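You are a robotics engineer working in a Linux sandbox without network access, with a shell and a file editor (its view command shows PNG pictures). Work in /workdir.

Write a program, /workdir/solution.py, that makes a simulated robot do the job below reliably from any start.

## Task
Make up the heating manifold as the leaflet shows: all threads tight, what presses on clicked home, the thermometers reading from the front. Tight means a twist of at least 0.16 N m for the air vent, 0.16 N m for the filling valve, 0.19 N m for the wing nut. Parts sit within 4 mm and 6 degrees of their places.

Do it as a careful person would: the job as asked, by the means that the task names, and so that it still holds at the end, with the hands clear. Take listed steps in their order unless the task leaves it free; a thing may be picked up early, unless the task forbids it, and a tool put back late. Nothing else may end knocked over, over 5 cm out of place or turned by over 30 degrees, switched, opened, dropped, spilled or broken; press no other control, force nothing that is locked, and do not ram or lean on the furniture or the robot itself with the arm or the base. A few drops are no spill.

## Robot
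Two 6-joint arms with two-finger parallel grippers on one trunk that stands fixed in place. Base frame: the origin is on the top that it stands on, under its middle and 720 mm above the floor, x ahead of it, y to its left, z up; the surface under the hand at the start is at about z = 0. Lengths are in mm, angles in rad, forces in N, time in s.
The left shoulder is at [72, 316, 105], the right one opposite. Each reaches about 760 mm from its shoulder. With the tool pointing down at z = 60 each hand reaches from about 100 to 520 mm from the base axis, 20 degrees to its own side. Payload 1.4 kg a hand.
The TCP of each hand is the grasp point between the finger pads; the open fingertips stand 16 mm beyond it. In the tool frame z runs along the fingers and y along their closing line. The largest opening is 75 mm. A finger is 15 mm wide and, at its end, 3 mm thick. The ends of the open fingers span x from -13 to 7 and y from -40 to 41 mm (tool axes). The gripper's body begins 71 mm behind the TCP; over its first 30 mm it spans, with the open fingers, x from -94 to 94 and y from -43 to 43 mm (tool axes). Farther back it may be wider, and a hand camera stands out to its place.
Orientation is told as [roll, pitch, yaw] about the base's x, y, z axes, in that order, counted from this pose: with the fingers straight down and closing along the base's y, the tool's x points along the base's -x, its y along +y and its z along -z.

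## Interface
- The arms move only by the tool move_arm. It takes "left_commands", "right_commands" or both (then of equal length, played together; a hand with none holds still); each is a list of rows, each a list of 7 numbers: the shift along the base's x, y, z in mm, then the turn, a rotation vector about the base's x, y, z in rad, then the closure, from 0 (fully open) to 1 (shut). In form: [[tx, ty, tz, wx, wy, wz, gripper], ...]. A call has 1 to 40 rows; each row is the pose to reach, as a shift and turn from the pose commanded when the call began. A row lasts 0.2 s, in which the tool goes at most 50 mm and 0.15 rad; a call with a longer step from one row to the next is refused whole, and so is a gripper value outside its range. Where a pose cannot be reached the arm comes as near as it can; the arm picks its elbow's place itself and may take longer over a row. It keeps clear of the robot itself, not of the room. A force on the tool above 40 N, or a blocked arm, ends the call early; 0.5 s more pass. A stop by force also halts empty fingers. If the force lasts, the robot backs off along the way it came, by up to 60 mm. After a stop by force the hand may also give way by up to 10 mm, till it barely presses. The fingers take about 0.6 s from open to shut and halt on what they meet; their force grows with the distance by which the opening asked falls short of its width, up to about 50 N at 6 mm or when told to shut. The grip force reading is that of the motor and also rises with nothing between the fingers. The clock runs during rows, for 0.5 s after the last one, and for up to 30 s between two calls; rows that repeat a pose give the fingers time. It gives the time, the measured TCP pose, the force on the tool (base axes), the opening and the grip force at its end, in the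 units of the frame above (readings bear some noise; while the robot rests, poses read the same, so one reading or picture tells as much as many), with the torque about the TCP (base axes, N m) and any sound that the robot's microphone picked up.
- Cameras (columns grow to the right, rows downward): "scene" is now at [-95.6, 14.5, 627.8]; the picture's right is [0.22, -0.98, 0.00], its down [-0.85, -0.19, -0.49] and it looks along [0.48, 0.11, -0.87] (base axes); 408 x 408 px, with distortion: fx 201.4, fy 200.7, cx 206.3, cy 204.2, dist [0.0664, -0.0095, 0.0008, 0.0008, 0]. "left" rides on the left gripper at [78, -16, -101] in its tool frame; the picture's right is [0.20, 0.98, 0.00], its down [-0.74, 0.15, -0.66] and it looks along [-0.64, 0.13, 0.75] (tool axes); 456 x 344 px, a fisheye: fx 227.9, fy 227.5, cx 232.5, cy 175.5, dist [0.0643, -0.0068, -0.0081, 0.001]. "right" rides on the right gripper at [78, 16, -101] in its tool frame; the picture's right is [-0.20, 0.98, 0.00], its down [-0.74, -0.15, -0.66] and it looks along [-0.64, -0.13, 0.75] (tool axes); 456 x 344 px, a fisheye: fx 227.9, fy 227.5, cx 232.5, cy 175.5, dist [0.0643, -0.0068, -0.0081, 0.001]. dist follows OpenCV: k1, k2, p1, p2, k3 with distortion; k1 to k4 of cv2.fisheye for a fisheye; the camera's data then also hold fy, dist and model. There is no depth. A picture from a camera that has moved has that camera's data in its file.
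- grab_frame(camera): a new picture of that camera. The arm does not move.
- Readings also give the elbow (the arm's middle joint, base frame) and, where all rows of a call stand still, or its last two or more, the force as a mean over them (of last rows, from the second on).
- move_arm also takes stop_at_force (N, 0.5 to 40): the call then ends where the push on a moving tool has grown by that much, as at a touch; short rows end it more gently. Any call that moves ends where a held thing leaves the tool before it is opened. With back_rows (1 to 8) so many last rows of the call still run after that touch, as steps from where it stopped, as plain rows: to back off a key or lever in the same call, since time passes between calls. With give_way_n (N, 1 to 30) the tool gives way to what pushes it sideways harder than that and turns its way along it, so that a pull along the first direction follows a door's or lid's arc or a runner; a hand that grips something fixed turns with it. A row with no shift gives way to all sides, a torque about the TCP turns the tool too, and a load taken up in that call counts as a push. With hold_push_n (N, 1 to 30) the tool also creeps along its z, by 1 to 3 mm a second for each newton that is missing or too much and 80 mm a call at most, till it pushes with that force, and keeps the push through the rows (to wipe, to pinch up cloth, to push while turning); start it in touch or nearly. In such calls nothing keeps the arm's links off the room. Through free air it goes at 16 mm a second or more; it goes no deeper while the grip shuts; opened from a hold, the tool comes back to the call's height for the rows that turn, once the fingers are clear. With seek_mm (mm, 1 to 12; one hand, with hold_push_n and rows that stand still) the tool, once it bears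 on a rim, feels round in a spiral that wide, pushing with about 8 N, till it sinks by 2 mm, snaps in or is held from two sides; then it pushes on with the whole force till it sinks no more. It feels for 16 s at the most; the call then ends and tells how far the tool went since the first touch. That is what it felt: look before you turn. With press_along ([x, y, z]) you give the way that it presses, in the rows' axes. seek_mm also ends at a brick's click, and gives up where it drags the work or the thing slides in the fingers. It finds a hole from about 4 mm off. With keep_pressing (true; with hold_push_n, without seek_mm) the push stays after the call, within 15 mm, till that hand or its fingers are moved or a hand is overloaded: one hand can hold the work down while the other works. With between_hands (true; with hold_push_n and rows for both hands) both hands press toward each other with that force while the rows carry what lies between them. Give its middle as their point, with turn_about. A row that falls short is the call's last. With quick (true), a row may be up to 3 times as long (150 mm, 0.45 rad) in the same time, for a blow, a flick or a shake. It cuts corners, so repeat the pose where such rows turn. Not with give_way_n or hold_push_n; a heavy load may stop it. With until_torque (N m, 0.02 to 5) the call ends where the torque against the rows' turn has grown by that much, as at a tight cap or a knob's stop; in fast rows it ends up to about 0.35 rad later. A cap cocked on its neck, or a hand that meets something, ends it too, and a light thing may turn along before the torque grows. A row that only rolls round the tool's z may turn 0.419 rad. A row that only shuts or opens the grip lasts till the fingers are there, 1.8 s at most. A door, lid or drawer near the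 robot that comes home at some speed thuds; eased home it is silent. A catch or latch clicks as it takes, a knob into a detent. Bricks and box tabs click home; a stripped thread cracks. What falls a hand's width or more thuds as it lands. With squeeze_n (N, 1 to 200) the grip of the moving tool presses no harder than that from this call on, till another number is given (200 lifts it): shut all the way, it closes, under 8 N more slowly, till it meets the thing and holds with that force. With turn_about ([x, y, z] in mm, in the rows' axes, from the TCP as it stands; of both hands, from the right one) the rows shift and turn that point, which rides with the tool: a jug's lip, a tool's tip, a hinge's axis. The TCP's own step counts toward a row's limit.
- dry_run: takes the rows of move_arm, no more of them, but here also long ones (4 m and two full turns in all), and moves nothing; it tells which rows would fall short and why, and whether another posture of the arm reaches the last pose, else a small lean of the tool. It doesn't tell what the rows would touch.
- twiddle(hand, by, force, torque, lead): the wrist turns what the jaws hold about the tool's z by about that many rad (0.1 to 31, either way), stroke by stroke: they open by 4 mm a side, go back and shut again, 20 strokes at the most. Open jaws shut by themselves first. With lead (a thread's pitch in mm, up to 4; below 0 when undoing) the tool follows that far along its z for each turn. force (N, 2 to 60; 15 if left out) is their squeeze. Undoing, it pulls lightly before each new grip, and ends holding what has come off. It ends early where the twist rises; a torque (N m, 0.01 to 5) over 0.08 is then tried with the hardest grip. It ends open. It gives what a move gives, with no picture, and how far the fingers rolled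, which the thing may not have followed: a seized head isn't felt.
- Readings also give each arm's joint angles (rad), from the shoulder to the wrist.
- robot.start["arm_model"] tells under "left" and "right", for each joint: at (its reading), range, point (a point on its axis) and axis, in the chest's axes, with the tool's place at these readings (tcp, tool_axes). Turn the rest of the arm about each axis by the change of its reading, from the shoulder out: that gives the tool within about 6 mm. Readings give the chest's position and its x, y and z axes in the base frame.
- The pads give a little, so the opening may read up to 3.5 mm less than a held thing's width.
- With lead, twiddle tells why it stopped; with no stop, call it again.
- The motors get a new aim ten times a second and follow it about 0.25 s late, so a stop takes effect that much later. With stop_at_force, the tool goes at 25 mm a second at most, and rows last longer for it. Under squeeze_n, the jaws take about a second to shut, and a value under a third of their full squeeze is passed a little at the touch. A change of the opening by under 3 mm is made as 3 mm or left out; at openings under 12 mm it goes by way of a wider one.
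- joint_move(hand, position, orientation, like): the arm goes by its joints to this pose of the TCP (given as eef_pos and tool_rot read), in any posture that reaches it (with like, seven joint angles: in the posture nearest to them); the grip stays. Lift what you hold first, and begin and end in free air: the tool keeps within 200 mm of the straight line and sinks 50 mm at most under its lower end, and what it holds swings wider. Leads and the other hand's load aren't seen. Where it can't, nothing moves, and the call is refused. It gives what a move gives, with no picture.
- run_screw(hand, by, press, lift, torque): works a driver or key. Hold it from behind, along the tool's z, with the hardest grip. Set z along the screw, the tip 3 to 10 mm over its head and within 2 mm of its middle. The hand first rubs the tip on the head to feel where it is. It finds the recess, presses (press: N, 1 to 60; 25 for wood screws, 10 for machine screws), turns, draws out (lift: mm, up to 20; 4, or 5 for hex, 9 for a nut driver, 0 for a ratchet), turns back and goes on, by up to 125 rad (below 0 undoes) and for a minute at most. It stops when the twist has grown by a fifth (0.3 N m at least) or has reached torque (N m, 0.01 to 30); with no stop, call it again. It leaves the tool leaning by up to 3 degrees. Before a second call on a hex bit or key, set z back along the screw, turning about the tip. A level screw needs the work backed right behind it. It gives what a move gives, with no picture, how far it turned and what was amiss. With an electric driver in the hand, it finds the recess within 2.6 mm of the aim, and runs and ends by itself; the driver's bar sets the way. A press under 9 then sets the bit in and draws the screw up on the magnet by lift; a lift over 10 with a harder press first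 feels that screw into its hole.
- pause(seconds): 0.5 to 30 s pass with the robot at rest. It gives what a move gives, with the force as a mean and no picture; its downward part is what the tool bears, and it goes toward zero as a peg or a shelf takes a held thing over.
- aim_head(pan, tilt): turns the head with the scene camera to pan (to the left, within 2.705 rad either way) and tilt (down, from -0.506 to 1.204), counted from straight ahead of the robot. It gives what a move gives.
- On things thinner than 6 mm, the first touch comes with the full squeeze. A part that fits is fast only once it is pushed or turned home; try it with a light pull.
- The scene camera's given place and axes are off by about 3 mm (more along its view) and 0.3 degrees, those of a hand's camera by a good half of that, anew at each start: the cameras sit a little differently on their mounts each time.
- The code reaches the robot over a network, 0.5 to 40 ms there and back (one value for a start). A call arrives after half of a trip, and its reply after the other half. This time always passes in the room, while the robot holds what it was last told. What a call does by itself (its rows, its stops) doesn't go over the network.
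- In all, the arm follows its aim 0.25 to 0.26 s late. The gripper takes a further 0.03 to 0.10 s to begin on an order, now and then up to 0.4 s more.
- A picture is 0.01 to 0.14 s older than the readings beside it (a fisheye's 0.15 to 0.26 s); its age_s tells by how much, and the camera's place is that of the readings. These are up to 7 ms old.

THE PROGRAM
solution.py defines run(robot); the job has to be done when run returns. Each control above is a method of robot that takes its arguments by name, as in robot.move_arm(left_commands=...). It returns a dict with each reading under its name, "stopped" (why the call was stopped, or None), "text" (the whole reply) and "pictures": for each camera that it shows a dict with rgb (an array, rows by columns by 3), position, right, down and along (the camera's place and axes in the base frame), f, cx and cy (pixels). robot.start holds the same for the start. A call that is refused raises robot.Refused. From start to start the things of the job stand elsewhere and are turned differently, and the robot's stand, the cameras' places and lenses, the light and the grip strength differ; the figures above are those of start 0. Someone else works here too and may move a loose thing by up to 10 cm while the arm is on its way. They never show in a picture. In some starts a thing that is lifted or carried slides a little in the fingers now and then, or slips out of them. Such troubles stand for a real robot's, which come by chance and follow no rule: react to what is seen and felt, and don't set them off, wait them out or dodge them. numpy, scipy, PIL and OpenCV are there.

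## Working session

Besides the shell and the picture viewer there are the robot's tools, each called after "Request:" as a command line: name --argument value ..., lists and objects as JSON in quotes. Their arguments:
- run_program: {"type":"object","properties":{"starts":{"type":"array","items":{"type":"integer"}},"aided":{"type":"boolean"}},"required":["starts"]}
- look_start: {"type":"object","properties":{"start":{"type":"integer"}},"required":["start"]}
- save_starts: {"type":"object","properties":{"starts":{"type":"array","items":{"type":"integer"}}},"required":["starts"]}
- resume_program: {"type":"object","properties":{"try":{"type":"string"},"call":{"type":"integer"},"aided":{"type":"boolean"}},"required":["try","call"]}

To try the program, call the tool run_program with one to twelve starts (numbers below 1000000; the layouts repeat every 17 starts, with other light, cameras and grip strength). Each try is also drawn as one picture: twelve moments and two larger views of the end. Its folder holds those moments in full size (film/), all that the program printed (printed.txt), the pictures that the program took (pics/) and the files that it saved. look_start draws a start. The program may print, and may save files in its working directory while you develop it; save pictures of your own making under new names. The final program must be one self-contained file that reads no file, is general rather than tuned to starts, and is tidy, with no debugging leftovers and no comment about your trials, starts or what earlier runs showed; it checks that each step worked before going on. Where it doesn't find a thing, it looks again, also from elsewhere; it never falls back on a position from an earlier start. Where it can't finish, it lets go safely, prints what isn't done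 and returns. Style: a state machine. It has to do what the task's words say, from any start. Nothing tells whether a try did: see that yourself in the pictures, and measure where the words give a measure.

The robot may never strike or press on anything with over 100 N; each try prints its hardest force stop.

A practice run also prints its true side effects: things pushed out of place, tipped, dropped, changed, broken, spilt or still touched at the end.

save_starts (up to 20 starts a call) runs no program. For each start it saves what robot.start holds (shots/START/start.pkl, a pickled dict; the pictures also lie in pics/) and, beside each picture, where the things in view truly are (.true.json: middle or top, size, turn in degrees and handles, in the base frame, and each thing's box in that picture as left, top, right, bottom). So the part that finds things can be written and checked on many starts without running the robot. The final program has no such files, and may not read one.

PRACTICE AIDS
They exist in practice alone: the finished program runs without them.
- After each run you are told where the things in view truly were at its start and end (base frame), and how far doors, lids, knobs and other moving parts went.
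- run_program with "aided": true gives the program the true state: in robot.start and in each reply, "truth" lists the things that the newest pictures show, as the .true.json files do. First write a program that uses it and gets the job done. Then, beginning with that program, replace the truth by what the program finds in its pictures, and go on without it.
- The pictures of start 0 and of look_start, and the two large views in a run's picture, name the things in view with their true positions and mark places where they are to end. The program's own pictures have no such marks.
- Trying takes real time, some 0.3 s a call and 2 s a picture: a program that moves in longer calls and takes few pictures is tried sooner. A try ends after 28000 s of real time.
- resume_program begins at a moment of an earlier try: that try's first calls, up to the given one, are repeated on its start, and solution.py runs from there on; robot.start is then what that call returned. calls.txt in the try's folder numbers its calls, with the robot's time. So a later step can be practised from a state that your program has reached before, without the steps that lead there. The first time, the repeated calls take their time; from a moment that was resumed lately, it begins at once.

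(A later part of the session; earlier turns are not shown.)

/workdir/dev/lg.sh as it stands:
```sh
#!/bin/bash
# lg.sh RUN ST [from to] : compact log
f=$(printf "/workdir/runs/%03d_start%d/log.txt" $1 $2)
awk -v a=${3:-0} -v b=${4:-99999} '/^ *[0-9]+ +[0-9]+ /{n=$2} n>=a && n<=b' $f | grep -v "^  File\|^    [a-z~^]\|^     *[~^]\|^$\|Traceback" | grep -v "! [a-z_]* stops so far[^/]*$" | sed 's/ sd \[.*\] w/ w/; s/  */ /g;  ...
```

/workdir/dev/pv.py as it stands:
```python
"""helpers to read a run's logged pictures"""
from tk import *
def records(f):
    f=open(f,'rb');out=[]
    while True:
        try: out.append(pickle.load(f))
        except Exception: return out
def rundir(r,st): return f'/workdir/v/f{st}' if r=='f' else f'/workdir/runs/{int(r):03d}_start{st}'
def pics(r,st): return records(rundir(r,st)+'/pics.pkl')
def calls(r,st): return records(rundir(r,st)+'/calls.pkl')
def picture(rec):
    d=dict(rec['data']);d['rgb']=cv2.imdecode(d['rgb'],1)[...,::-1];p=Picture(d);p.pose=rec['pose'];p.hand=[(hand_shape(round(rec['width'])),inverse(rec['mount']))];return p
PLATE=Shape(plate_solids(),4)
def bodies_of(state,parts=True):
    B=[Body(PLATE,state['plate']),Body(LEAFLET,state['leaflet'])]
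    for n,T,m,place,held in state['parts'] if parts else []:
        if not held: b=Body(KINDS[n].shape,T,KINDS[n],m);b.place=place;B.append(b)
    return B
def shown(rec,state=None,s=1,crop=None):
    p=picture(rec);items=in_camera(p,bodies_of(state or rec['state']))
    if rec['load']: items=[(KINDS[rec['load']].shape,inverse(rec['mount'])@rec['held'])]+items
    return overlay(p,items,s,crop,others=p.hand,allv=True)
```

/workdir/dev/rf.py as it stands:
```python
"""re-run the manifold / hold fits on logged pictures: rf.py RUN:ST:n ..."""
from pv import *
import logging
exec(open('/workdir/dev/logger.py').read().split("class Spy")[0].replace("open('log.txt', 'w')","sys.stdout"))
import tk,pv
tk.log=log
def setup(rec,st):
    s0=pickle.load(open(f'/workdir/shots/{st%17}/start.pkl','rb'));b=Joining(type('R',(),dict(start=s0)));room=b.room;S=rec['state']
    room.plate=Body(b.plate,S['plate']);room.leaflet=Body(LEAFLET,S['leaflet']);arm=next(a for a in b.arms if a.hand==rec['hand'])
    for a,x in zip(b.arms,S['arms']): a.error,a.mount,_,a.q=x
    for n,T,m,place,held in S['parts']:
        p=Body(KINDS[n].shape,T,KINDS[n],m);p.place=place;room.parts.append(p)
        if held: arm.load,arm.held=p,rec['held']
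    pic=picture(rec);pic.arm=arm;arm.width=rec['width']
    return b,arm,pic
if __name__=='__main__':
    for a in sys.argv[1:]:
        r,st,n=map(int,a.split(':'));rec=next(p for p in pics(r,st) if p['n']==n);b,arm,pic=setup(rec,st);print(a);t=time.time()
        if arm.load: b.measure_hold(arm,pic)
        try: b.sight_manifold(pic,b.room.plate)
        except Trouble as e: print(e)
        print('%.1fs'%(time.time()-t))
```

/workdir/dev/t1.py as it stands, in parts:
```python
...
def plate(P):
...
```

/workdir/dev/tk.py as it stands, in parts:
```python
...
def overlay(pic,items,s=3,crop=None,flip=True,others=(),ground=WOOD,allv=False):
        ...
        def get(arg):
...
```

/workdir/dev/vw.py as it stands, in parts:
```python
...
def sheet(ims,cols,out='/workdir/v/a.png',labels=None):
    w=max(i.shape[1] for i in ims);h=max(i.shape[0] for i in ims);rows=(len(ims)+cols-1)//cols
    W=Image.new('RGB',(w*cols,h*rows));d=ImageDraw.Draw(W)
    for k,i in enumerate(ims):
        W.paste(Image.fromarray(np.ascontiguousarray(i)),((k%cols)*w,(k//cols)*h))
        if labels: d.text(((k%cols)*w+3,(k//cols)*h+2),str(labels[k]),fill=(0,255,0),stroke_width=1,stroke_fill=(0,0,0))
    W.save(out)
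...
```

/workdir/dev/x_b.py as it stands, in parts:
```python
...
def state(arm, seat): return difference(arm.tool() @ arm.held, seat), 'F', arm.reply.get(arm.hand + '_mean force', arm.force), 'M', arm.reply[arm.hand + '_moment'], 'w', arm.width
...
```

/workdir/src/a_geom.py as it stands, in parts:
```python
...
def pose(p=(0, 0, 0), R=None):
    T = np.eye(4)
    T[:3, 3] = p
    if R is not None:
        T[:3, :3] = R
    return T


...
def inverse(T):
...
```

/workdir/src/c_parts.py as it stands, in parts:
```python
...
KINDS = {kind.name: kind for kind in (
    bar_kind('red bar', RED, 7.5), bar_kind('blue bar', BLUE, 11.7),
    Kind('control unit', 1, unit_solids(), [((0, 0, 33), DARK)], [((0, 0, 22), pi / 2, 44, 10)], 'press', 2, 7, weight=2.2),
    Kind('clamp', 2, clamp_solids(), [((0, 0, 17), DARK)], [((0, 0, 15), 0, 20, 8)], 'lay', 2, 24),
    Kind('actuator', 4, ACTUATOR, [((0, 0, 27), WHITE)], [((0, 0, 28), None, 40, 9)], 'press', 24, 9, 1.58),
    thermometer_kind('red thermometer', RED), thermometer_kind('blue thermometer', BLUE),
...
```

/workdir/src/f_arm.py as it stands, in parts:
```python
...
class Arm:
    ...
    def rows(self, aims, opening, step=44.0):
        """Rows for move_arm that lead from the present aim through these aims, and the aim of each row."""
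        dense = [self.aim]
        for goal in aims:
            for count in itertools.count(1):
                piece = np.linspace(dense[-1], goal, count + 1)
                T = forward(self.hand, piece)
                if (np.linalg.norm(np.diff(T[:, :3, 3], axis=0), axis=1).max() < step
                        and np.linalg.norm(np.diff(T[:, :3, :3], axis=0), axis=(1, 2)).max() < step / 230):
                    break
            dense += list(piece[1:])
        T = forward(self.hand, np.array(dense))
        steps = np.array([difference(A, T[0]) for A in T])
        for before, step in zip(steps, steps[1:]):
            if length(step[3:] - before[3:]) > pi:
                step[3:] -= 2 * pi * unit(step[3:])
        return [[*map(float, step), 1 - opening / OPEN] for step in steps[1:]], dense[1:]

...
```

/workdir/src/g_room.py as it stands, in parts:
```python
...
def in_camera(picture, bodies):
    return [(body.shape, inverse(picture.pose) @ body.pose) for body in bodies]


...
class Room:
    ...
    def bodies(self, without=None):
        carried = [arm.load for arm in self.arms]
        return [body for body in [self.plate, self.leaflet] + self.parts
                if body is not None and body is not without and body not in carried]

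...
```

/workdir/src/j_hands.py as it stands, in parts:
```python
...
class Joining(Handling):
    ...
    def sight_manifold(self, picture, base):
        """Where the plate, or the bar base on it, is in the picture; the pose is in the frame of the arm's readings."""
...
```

```bash
cd /workdir && for s in 4 6; do echo == $s; W=150 dev/lg.sh 14 $s | grep "TROUBLE\|Trouble\|Error\| ! \|PLAN\|SEEK\|missing\|stroke\|regrip\|TIGHT" | sed 's/ move_arm//; s/ M \[.*\] w/ w/; s/the [a-z]* tool went since the first touch/went/; s/ cost//; s/ tilt//' | cut -c5-125; done
```

```text
== 4
 120 missing []
 124 PLAN red bar [233 106 25.9] right 2.17 final True .262
 150 PLAN blue bar [192 -487 25.9] right 1.35 final True .524
 181 PLAN clamp [447 -460 8.53] right 0 final True 0
 211 PLAN filling valve [447 226 15] left 5.62 final False .785
 233 PLAN filling valve [251 146 22.6] right 0 final True .001
 257 ! went: [-0.1, -0.6, 0.1]
 257 SEEK 17.5 [-0.9 -0.8 6.7|.019 -.018 .013] F [-0.34 -1.03 8.14] w 28.1
 261 stroke 0 to 0.8 [-2.4 -2.9 -6.9|.010 .014 .000] lag/M 8/4 11/5 0/5 w 28.3
 269 regrip back 3.93 0.13 [-14.2 1.3 3.0|.014 -.206 .009] w 29.2
 282 stroke 1 to 4.7 [-1.0 -3.2 0.5|-.015 .002 .014] lag/M -1/2 -2/5 2/9 11/11 10/14 15/14 3/6 7/7 8/8 8/3 9/7 12/10 13/4
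 290 regrip back 3.92 0.13 [-13.0 1.3 5.1|.028 -.209 .005] w 28.8
 303 stroke 2 to 8.6 [-1.5 -4.7 3.1|-.017 -.006 .008] lag/M -1/7 -1/5 3/10 11/8 6/12 10/20 3/12 6/4 9/3 4/4 11/6 9/5 7/7 
 311 regrip back 3.67 0.13 [-10.9 -1.3 5.0|.010 -.211 -.010] w 28.5
 324 stroke 3 to 12.3 [-0.7 -2.3 2.8|-.012 -.011 .012] lag/M -7/9 -1/6 9/8 9/13 9/9 9/10 11/7 10/5 11/4 11/4 15/7 16/4 11
 332 regrip back 3.70 0.13 [-11.4 -0.2 6.2|.006 -.222 -.004] w 28.3
 345 stroke 4 to 16.0 [-0.9 -1.7 4.3|-.013 -.011 .011] lag/M 2/5 4/4 8/7 11/10 12/8 7/8 5/6 9/5 10/3 14/5 18/5 14/7 10/7 
 353 regrip back 3.69 0.13 [-9.9 0.4 6.3|.013 -.223 .000] w 28.3
 364 TIGHT? 19.3 [0.4 -2.1 3.8|-.036 -.011 .106] w 28.3
 364 stroke 5 to 19.3 [0.4 -2.1 3.8|-.036 -.011 .106] lag/M 0/2 0/9 6/9 9/7 8/4 10/8 11/4 6/4 13/8 36/30 105/98 w 28.3
 374 PLAN flow meter [377 243 29.5] left 1.07 final True .521
 377 TROUBLE the left arm has no clear way
 377 PLAN flow meter [377 243 29.5] left 1.08 final True .531
 377 TROUBLE the left arm has no clear way
 377 PLAN flow meter [377 243 29.5] left 1.08 final True .526
 377 TROUBLE the left arm has no clear way
 377 PLAN flow meter [377 243 29.5] left 1.09 final True .525
 377 TROUBLE the left arm has no clear way
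 377 PLAN flow meter [377 243 29.5] left 1.09 final True .528
 377 TROUBLE the left arm has no clear way
 377 PLAN flow meter [377 243 29.5] left 1.09 final True .531
 377 TROUBLE the left arm has no clear way
 377 PLAN flow meter [377 243 29.5] left 1.09 final True 0.53
 400 ! went: [1.7, -2.7, -9.3] / heard: snap / stopped in row 2 (left hand): it sank and bears again,
 400 SEEK 8.7 [-0.9 -4.4 -0.9|-.058 -.012 .166] F [-0.95 1.6 7.8] w 26
 414 PLAN red thermometer [451 55.7 13.1] left .388 final True .262
_path>.Trouble: there is no room to set the red thermometer down
 428 PLAN air vent [507 131 14.3] left 10.3 final False .004
 448 PLAN air vent [479 224 15.1] left 5.88 final False .795
 468 PLAN air vent [231 128 29.5] right .193 final True .003
 501 ! went: [-0.2, -0.1, 0.1]
 501 SEEK 17.9 [0.1 4.7 9.9|.154 -.034 -.412] F [-1.39 -2.16 8.28] w 31.5
 503 stroke 0 to 0.2 [-0.0 -2.8 -1.4|-.004 .002 .010] lag/M 9/0 w 31.5
 511 regrip back 3.93 0.13 [-28.0 10.8 -17.1|.097 -.259 .022] w 0
 524 stroke 1 to 4.0 [-19.1 8.5 -26.4|-.012 .111 .019] lag/M 2/2 9/2 13/1 6/4 11/5 9/2 13/2 15/-1 18/2 11/1 20/3 20/4 19/
 532 regrip back 3.92 0.13 [-26.0 10.0 8.0|.111 -.290 .010] w 0
 545 stroke 2 to 7.9 [-13.0 9.5 -12.8|-.011 .059 .020] lag/M 8/2 4/0 9/-1 9/3 7/4 9/4 4/5 11/3 11/4 11/3 16/1 19/-1 20/3 
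 553 regrip back 3.68 0.13 [-27.0 8.8 23.6|.065 -.364 .018] w 0
 566 stroke 3 to 11.6 [7.4 -0.6 10.7|-.043 -.046 .009] lag/M 12/7 14/6 11/3 13/2 8/7 6/5 1/5 -1/3 -1/6 -3/-1 -1/2 5/8 8/8
 574 regrip back 3.70 0.13 [-24.5 10.1 30.9|.089 -.387 .015] w 0
 587 stroke 4 to 15.3 [26.7 -6.3 0.4|-.061 -.101 -.003] lag/M 8/1 7/4 19/2 16/3 6/0 2/5 -6/5 -15/6 -18/6 -23/3 -6/12 -2/1
 595 regrip back 3.71 0.13 [23.6 9.5 20.1|.068 -.495 .059] w 0
 608 stroke 5 to 19.0 [11.7 -0.9 4.7|-.050 -.045 .013] lag/M 24/-1 19/2 14/4 8/2 7/0 0/5 -3/0 -6/0 0/9 -6/2 -4/2 12/19 13
_path>.Trouble: the manifold cannot be made out
 611 PLAN wing nut [470 -631 8.54] right 7.32 final False .785
 612 TROUBLE the right arm has no clear way
 612 PLAN wing nut [470 -631 8.54] right 11.7 final False .131
 612 TROUBLE the right arm has no clear way
 612 PLAN wing nut [470 -631 8.54] right 12.6 final False .393
 612 TROUBLE the right arm has no clear way
 612 PLAN wing nut [470 -631 8.54] right 19.7 final False 0.17
 612 TROUBLE the right arm has no clear way
 612 PLAN wing nut [470 -631 8.54] right 20.5 final False .483
 612 TROUBLE the right arm has no clear way
 612 PLAN wing nut [470 -631 8.54] right 20.7 final False .333
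 612 TROUBLE the right arm has no clear way
 612 PLAN wing nut [470 -631 8.54] right 20.7 final False .333
 612 TROUBLE the right arm has no clear way
Error: cannot unpack non-iterable NoneType object
== 6
 108 missing []
 127 PLAN red bar [217 181 25.7] left 5.64 final False .393
 147 PLAN red bar [255 152 27.8] left 1.35 final True 0.52
 179 PLAN blue bar [224 -287 25.9] right 1.39 final True .524
 205 ! went: [0.0, -0.2, -0.5]
 205 SEEK 20.8 [-1.5 7.7 19.4|.104 -.011 .009] F [-1.02 -0.46 3.47] w 35.6
 207 ! went: [-3.3, -5.2, -8.1] / stopped in row 2 (right hand): it sank and bears again, or is held
 207 SEEK 15.1 [-3.2 2.4 13.4|.069 -.027 .024] F [-0.35 1.31 3.13] w 35.6
_path>.Trouble: the manifold cannot be made out
 215 PLAN clamp [388 -469 8.53] right .044 final True .131
 239 ! went: [0.0, -0.2, -0.1]
 239 SEEK 19 [0.5 -2.1 27.7|.015 -.011 -.011] F [0.09 -0.07 8.9] w 19.1
 241 ! went: [-0.5, -0.3, 0.1]
 241 SEEK 19.2 [-1.1 -0.3 26.8|-.001 -.024 -.010] F [0.54 0.33 8.5] w 19.1
 249 PLAN filling valve [264 447 15] left 5.79 final False .785
 278 ! the left forearm leant on something, up to 5 N
 279 ! the left forearm leant on something, up to 6 N
 280 ! the left forearm leant on something, up to 5 N
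 282 PLAN filling valve [185 154 20.9] right 0 final True 0
 311 stroke 0 to 0.6 [1.1 -2.1 -0.1|-.007 -.008 .001] lag/M 11/0 1/5 w 29.2
 316 regrip back 3.93 0.13 [-0.1 1.9 -1.9|-.001 .002 .003] w 0
 329 stroke 1 to 4.4 [-6.9 -2.3 -13.0|-.024 .047 .010] lag/M 6/-2 6/1 11/3 11/5 8/0 8/1 2/6 8/3 10/4 8/0 6/6 12/4 10/2 w 
 335 regrip back 3.67 0.13 [0.5 -0.4 -3.8|-.002 .003 .016] w 0
 348 stroke 2 to 8.1 [-3.6 0.5 -5.4|-.002 .024 .011] lag/M 6/3 1/3 7/0 12/3 11/2 6/5 11/0 4/4 11/2 12/4 13/5 14/3 11/4 w 
_path>.Trouble: the manifold cannot be made out
 351 PLAN flow meter [385 222 28.1] left .423 final True .393
 383 ! went: [0.2, 0.1, -0.1]
 383 SEEK 19.9 [12.7 -4.7 7.9|-.024 .014 .044] F [-0.79 1.11 8.96] w 25.9
 385 ! went: [-0.6, 0.0, 0.6]
 385 SEEK 19.5 [13.1 -2.1 7.9|-.048 -.016 .048] F [-0.22 1.52 8.94] w 25.9
 394 ! stops so far: 1, the hardest at 42 N / stopped in row 3 (left hand): the force on the tool passed its limit at 42 
_path>.Trouble: the left arm was stopped (stopped in row 3 (left hand): the force on the tool passed its limit at 42 N (t
 396 PLAN red thermometer [411 161 14.4] left .229 final True .139
 421 ! went: [4.2, 0.0, -0.1] / stops so far: 1, the hardest at 42 N
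 421 SEEK 18.4 [4.5 -1.0 16.7|-.017 -.030 -.003] F [-0.82 0.74 8.75] w 38.9
 423 ! went: [-2.7, -0.4, -0.1] / stops so far: 1, the hardest at 42 N
 423 SEEK 18.3 [0.1 0.7 17.1|-.019 -.046 -.006] F [-0.52 0.55 9.19] w 38.9
 437 PLAN air vent [546 311 16.8] left 8.74 final False .664
 457 PLAN air vent [231 131 28.8] right 0.18 final True .006
 487 stroke 0 to 0.4 [-1.0 -1.7 -0.5|.013 -.000 -.001] lag/M 2/8 0/6 w 32
 495 regrip back 3.93 0.13 [-2.4 1.7 -17.5|-.040 -.018 -.013] w 31.3
 508 stroke 1 to 4.3 [-0.9 -0.3 -18.1|.016 .040 -.000] lag/M 7/4 8/10 3/3 6/4 7/6 5/8 3/5 0/5 0/6 1/8 2/6 1/7 0/5 w 31.3
 514 regrip back 3.94 0.13 [-0.6 -0.5 -9.8|-.024 -.012 -.020] w 32
 527 stroke 2 to 8.2 [-0.8 1.8 -10.1|.030 .021 -.001] lag/M 1/6 3/7 6/4 2/2 3/3 6/1 4/6 1/5 4/6 3/1 6/5 8/2 -1/5 w 32
 535 regrip back 3.68 0.13 [-0.3 3.1 -15.2|-.040 -.017 -.010] w 31.7
 548 stroke 3 to 11.9 [-0.5 1.4 -14.8|.027 .031 -.002] lag/M 7/3 8/5 10/6 9/9 10/4 7/3 4/3 2/4 2/4 1/3 5/5 0/4 -2/6 w 31.
 554 regrip back 3.67 0.13 [0.4 -1.2 -6.5|-.038 -.011 -.029] w 31.7
 567 stroke 4 to 15.6 [0.8 3.6 -6.7|.041 .011 .001] lag/M 2/6 3/5 3/6 1/5 0/4 6/4 4/7 4/2 5/7 3/6 1/6 3/2 0/6 w 31.7
 575 regrip back 3.95 0.13 [0.0 1.9 -19.3|-.047 -.020 -.026] w 31.3
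 587 TIGHT? 19.2 [-3.8 4.5 -16.3|.034 .046 .095] w 31.7
 587 stroke 5 to 19.2 [-3.8 4.5 -16.3|.034 .046 .095] lag/M 13/2 16/15 23/11 30/17 17/16 25/20 9/5 13/13 14/10 23/27 51/4
 597 PLAN wing nut [608 -463 8.54] right 13.7 final False .524
 601 ! right hand out of reach, approached as far as the arm can: row 6 (row 6: the arm can't take that pose from this po
 601 TROUBLE the right arm was stopped (it fell short)
 601 PLAN wing nut [735 308 8.54] left 23.9 final False .808
 607 TROUBLE the wing nut lies otherwise than thought
eError: min() iterable argument is empty
```

```bash
cd /workdir && python3 -c "
import pickle
for s in (0,2,4,6): print(s,pickle.load(open(f'runs/014_start{s}/state.pkl','rb'))['plate'][:2].round(2).tolist())"; W=125 dev/lg.sh 14 4 | grep "manifold" | awk '{print $2,$5,$9,$10,$11,$12,$13}' | sed -n '10,60p' | paste - - - | cut -c1-170;  W=125 dev/lg.sh 14 4 364 374 | grep -v "hold\|base\|manif"; W=125 dev/lg.sh 14 6 587 597 | grep -v "hold\|base\|manif"
```

```text
0 [[1.0, -0.0, 0.0, 398.21], [0.0, 1.0, 0.0, 55.03]]
2 [[1.0, 0.0, 0.0, 400.47], [-0.0, 1.0, 0.0, -51.81]]
4 [[1.0, -0.0, 0.0, 402.51], [0.0, 1.0, 0.0, -149.44]]
6 [[1.0, -0.0, 0.0, 401.8], [0.0, 1.0, 0.0, -48.03]]
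181 .742 [-0.5 0.0 0.2|.003 -.008 .001]	196 .841 [-0.4 -0.9 -1.0|-.004 -.003 -.004]	198 .861 [-0.0 -0.7 -1.1|-.005 -.006 -.005]
204 .823 [0.2 -1.5 -1.2|-.005 -.005 -.009]	208 .844 [0.1 -1.9 -0.2|-.007 -.006 -.009]	211 .799 [0.9 -2.4 -0.2|-.000 -.005 -.008]
251 .805 [0.5 -0.4 -0.4|-.005 -.003 -.002]	253 .781 [-0.2 1.3 0.1|-.003 -.002 .001]	256 .766 [-0.6 1.7 -0.7|-.002 .001 .002]
258 .757 [-0.9 0.7 -1.4|-.007 .001 .003]	262 .734 [1.9 -0.8 -0.8|.002 -.004 -.016]	283 .721 [3.0 -0.6 -1.2|.003 .005 -.020]
304 .764 [4.1 -0.9 -1.0|.001 -.002 -.020]	325 .717 [3.9 -1.2 -0.2|.005 .003 -.023]	346 .659 [2.8 -0.5 -1.7|-.005 .001 -.015]
371 0.61 [2.6 -1.0 -2.3|-.013 -.006 -.005]	374 .672 [3.0 -0.9 -1.3|-.009 .003 -.007]	391 0.78 [3.9 -2.5 -0.7|-.005 -.006 -.007]
393 .757 [3.4 -1.9 -0.7|-.004 -.005 -.005]	399 .726 [4.1 -1.8 -2.0|-.002 -.005 -.005]	401 .707 [1.6 -2.2 -1.8|-.002 -.002 -.006]
411 .702 [1.2 -2.3 -2.1|-.001 -.002 -.007]	414 .734 [0.4 -2.2 -0.6|-.001 -.004 -.008]	489 .784 [2.3 0.6 -1.1|-.003 .004 -.005]
491 .756 [2.1 0.5 -1.2|-.001 .005 -.005]	500 .808 [1.5 1.3 -1.2|.008 -.003 -.003]	502 .776 [-0.7 2.5 -2.6|.001 .004 .003]
504 .797 [1.0 0.9 -3.6|-.001 .009 -.011]	525 .757 [3.1 0.5 -0.1|.006 -.003 -.021]	546 .789 [1.6 0.8 0.3|.008 -.003 -.014]
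567 .643 [0.1 3.1 -0.1|.014 .012 -.011]	588 .554 [-3.9 1.4 0.3|.001 .013 -.003]	609 .165 [1.4 1.8 5.5|-.017 -.012 -.005]
the be     		
 674 364 TIGHT? 19.3 [0.4 -2.1 3.8|-.036 -.011 .106] M [-0.06 0.12 0.98] w 28.3
 674 364 stroke 5 to 19.3 [0.4 -2.1 3.8|-.036 -.011 .106] lag/M 0/2 0/9 6/9 9/7 8/4 10/8 11/4 6/4 13/8 36/30 105/98 w 28.3
 675 365 more 0.06 [0.6 -1.5 3.9|-.027 -.012 .029] M [-0.1 0.04 0.74] w 28.8
 676 366 more 0.12 [0.6 -1.1 3.6|-.022 -.009 -.050] M [-0.08 0.07 0.6] w 29
 678 367 more 0.18 [0.8 -0.8 3.3|-.016 -.014 -.124] M [-0.06 -0.1 0.49] w 29
 679 368 more 0.24 [0.9 -0.3 3.1|-.011 -.016 -.193] M [-0.06 0.02 0.36] w 28.8
 681 371 SEEN part-seat [1.8 0.6 -19.8|.005 -.249 -.564]
 686 374 seated filling valve sup .964 n 54.9 in plate [-55.5 -162.4 58.2|.010 -.006 -.003]
 686 374 checkpoint 374
 686 374 PLAN flow meter [377 243 29.5] left cost 1.07 final True tilt .521
1111 587 TIGHT? 19.2 [-3.8 4.5 -16.3|.034 .046 .095] M [0.28 -0.11 0.92] w 31.7
1111 587 stroke 5 to 19.2 [-3.8 4.5 -16.3|.034 .046 .095] lag/M 13/2 16/15 23/11 30/17 17/16 25/20 9/5 13/13 14/10 23/27 51/4
1112 588 more 0.06 [-3.6 5.4 -15.6|.034 .044 .013] M [0.14 -0.1 0.73] w 31.7
1113 589 more 0.12 [-3.6 6.3 -15.9|.034 .043 -.045] M [0.16 -0.11 0.76] w 31.7
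1114 590 more 0.18 [-3.3 7.4 -15.9|.033 .044 -.111] M [0.08 0.01 0.68] w 32
1115 591 more 0.24 [-3.4 7.9 -15.8|.032 .040 -.155] M [0.16 0.02 0.79] w 32
1117 594 SEEN part-seat [-0.4 7.9 0.8|-.016 .041 -.450]
1123 597 seated air vent sup .798 n 91.8 in plate [54.5 -159.9 59.6|.003 .008 .781]
1123 597 checkpoint 597
1123 597 PLAN wing nut [608 -463 8.54] right cost 13.7 final False tilt .524
```

View /workdir/runs/014_start4/film.png

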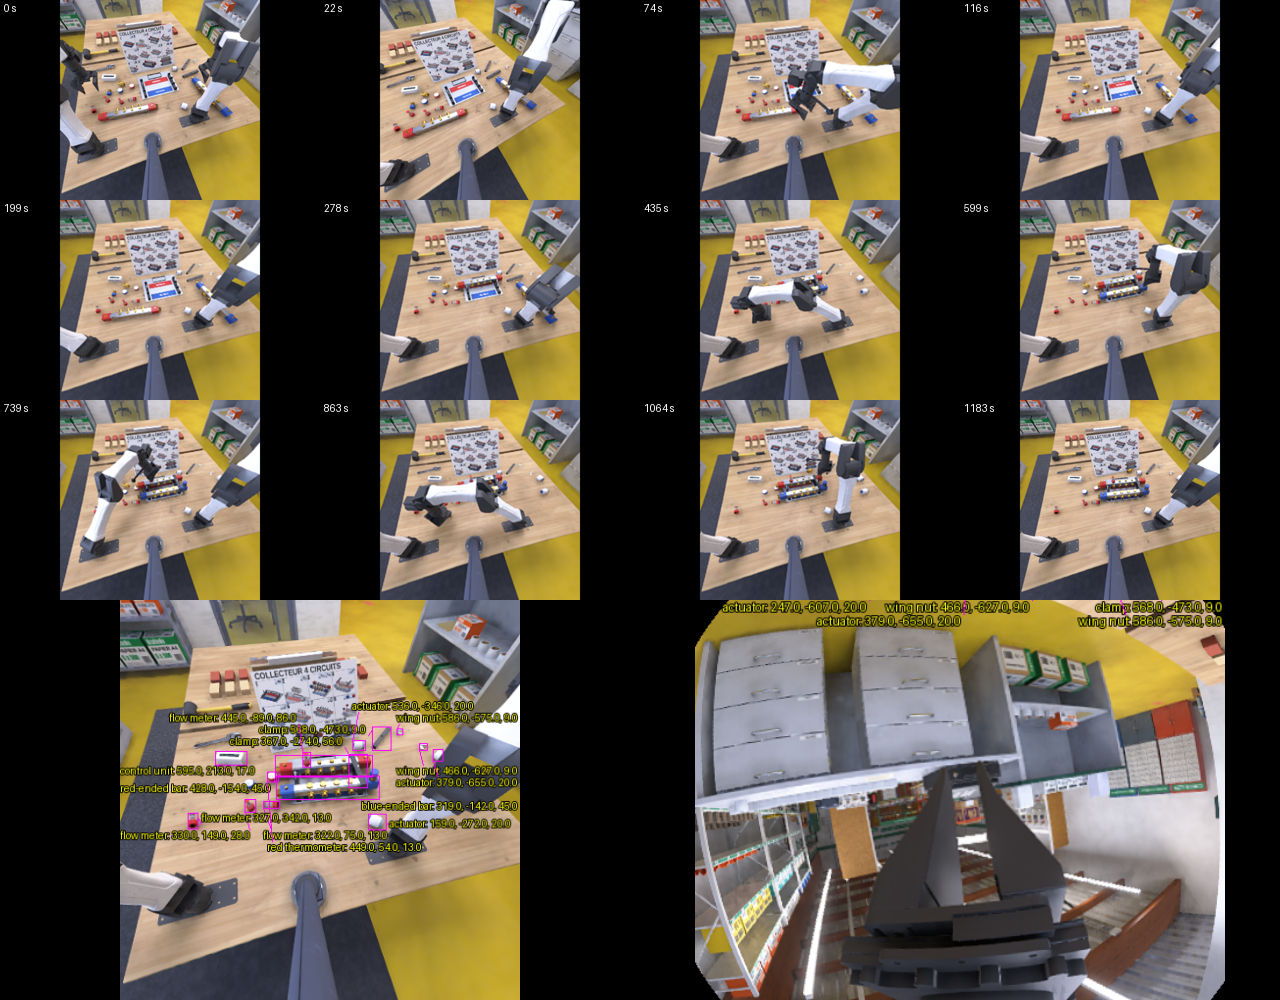

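```bash
cd /workdir && f(){ W=110 dev/lg.sh 14 $1 $2 $3 | grep "SEEN\|manifold\| base\|steered\|lowered\|hold" | sed 's/ moved.*//; s/ force.*//; s/part-seat //' | cut -c6-; }; f 2 268 277; f 2 303 316 | tail -9; f 6 362 382; f 6 410 420 | tail -9
```

```text
268 hold flow meter sup .774 n 25.2
271 hold flow meter sup .733 n 28.7
271 manifold sup .857 n 490 off [-1.4 0.0 -0.2|-.002 .003 -.001]
271 base sup .913 n 151 off [-0.3 0.3 0.4|.001 .007 -.001]
271 SEEN [4.4 4.7 36.5|-.027 -.067 .023]
273 hold flow meter sup .787 n 29.9
273 manifold sup .845 n 493 off [-0.7 1.2 -0.3|-.003 .004 .003]
273 base sup .937 n 175 off [-0.3 0.2 0.3|.001 .010 .000]
273 SEEN [4.1 -0.6 19.7|-.038 -.033 .016]
274 steered [-0.1 0.5 -0.0|.022 -.013 -.080]
276 lowered [0.4 -0.4 7.5|-.026 .012 .079]
277 hold flow meter sup .713 n 27.9
277 manifold sup .811 n 455 off [-0.4 1.3 -1.4|-.002 .004 .001]
277 base sup .886 n 134 off [-0.1 0.2 0.3|.001 .005 .001]
277 SEEN [0.0 -0.2 8.1|-.024 .018 .081]
308 manifold sup .548 n 159 off [0.2 0.1 -3.2|-.009 .001 -.007]
308 base sup .482 n 85.9 off [-0.1 -1.4 0.0|.000 .006 -.001]
308 SEEN [-1.6 -3.0 20.7|-.013 -.058 -.010]
313 steered [0.7 -0.0 -0.0|-.015 .038 -.001]
315 lowered [-0.1 -1.3 19.5|.004 -.054 .001]
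316 hold red thermometer sup .976 n 41
316 manifold sup .558 n 148 off [-1.8 -1.5 -5.5|-.007 .002 -.011]
316 base sup .516 n 88.5 off [-0.1 -1.4 0.0|.000 .005 -.001]
316 SEEN [1.0 1.3 21.1|.002 -.067 .005]
368 hold flow meter sup .648 n 18.5
371 hold flow meter sup .906 n 34.8
371 manifold sup .583 n 390 off [-1.5 -1.2 -0.3|-.004 .007 -.004]
371 base sup .898 n 180 off [-0.1 0.3 0.3|.001 .003 .000]
371 SEEN [6.6 3.2 30.9|-.060 -.067 -.007]
373 hold flow meter sup .901 n 31.9
373 manifold sup .545 n 374 off [-0.9 -0.7 0.1|-.005 .008 -.003]
373 base sup .912 n 189 off [0.1 0.4 0.3|.001 .001 .001]
373 SEEN [5.9 4.5 14.2|-.045 -.033 .008]
379 steered [-6.4 -1.3 -0.0|.006 .003 -.046]
381 lowered [15.0 -0.2 6.3|-.024 -.000 .042]
382 hold flow meter sup .764 n 26
382 manifold sup .555 n 358 off [0.4 1.0 -1.1|-.005 .008 -.001]
382 base sup 0.91 n 164 off [-.047 0.19 .196 .001 .003 0]
382 SEEN [13.4 -1.5 7.8|-.016 .005 .042]
412 manifold sup .561 n 404 off [-0.6 0.4 -1.2|.001 -.002 -.001]
412 base sup .624 n 207 off [-0.2 -0.3 0.1|-.000 .002 -.001]
412 SEEN [0.5 1.3 19.6|-.018 -.032 -.002]
417 steered [0.5 -0.1 -0.0|.012 .004 .003]
419 lowered [0.1 -0.4 15.5|-.019 -.017 -.003]
420 hold red thermometer sup 1 n 40.9
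420 manifold sup .569 n 415 off [-0.8 0.5 -2.9|.003 -.000 -.002]
420 base sup .663 n 218 off [-0.3 -0.3 0.1|-.000 .005 -.001]
420 SEEN [0.1 -0.0 17.0|-.021 -.025 -.003]
```

```bash
cd /workdir && cat > dev/t27.py <<'E'
"""t27.py RUN:ST:n ... pictures with the manifold as fitted"""
from rf import *
tk.log=log=lambda *a:None
ims=[]
for a in sys.argv[1:]:
    r,st,n=map(int,a.split(':'));P=pics(r,st);rec=min(P,key=lambda p:abs(p['n']-n));b,arm,pic=setup(rec,st)
    try:
        T=b.sight_manifold(pic,b.room.plate);pic.pose=b.room.plate.pose@inverse(T)@pic.pose
    except Trouble as e: print(e)
    items=in_camera(pic,b.room.bodies())
    if rec['load']: items=[(KINDS[rec['load']].shape,inverse(rec['mount'])@rec['held'])]+items
    ims.append(overlay(pic,items,float(os.environ.get('S',1.5)),None,others=pic.hand,allv=True))
sheet(ims,int(os.environ.get('C',2)),labels=sys.argv[1:])
E
OMP_NUM_THREADS=1 python3 dev/t27.py 14:2:316 14:6:382 14:6:420 14:2:255 > /dev/null
```

```text
(no output)
```

View /workdir/v/a.png

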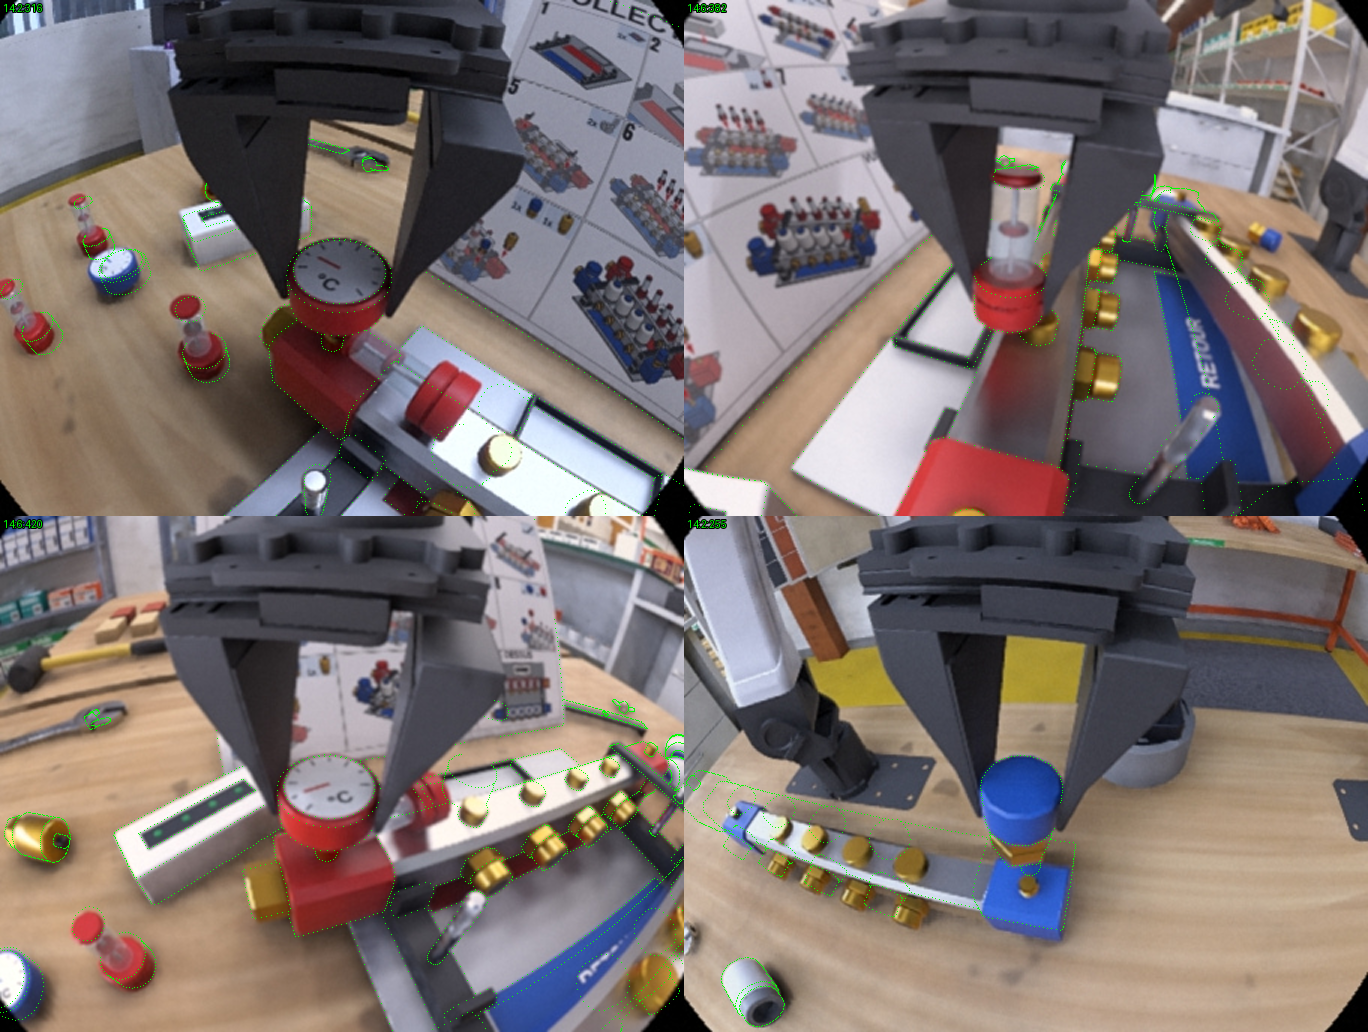

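```bash
cd /workdir; ls; wc -l src/*.py dev/*.py | tail -60; cat dev/mk.sh
```

```text
bak
dev
pics
runs
shots
solution.py
src
start0
v
    42 dev/c2.py
    30 dev/c3.py
    36 dev/c4.py
    44 dev/c5.py
    33 dev/c6.py
     8 dev/cl.py
     9 dev/cls.py
    34 dev/crops.py
     7 dev/ed.py
    12 dev/ev.py
    29 dev/exhead.py
    53 dev/expl1.py
    32 dev/expl2.py
    44 dev/expl3.py
    18 dev/expl4.py
   107 dev/fake.py
    10 dev/flex.py
    14 dev/k1.py
    42 dev/lag.py
    64 dev/logger.py
    90 dev/models.py
    30 dev/p1.py
    22 dev/pv.py
    22 dev/replay.py
    22 dev/rf.py
     9 dev/sh.py
    32 dev/t1.py
    11 dev/t10.py
    12 dev/t11.py
    34 dev/t12.py
     8 dev/t13.py
    10 dev/t14.py
    31 dev/t15.py
    15 dev/t16.py
    20 dev/t17.py
    18 dev/t18.py
     8 dev/t19.py
    28 dev/t2.py
    10 dev/t20.py
    10 dev/t21.py
    13 dev/t22.py
    18 dev/t23.py
     9 dev/t24.py
    24 dev/t25.py
    14 dev/t26.py
    13 dev/t27.py
    43 dev/t3.py
    25 dev/t4.py
     8 dev/t5.py
    13 dev/t6.py
    16 dev/t7.py
    15 dev/t8.py
    52 dev/t9.py
    64 dev/tk.py
    12 dev/vw.py
    83 dev/x_a.py
   102 dev/x_b.py
    29 dev/x_joint.py
     9 dev/x_survey.py
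  3698 total
#!/bin/bash
# usage: mk.sh [extra dev files appended]
cd /workdir; cat src/*.py "$@" > solution.py
```

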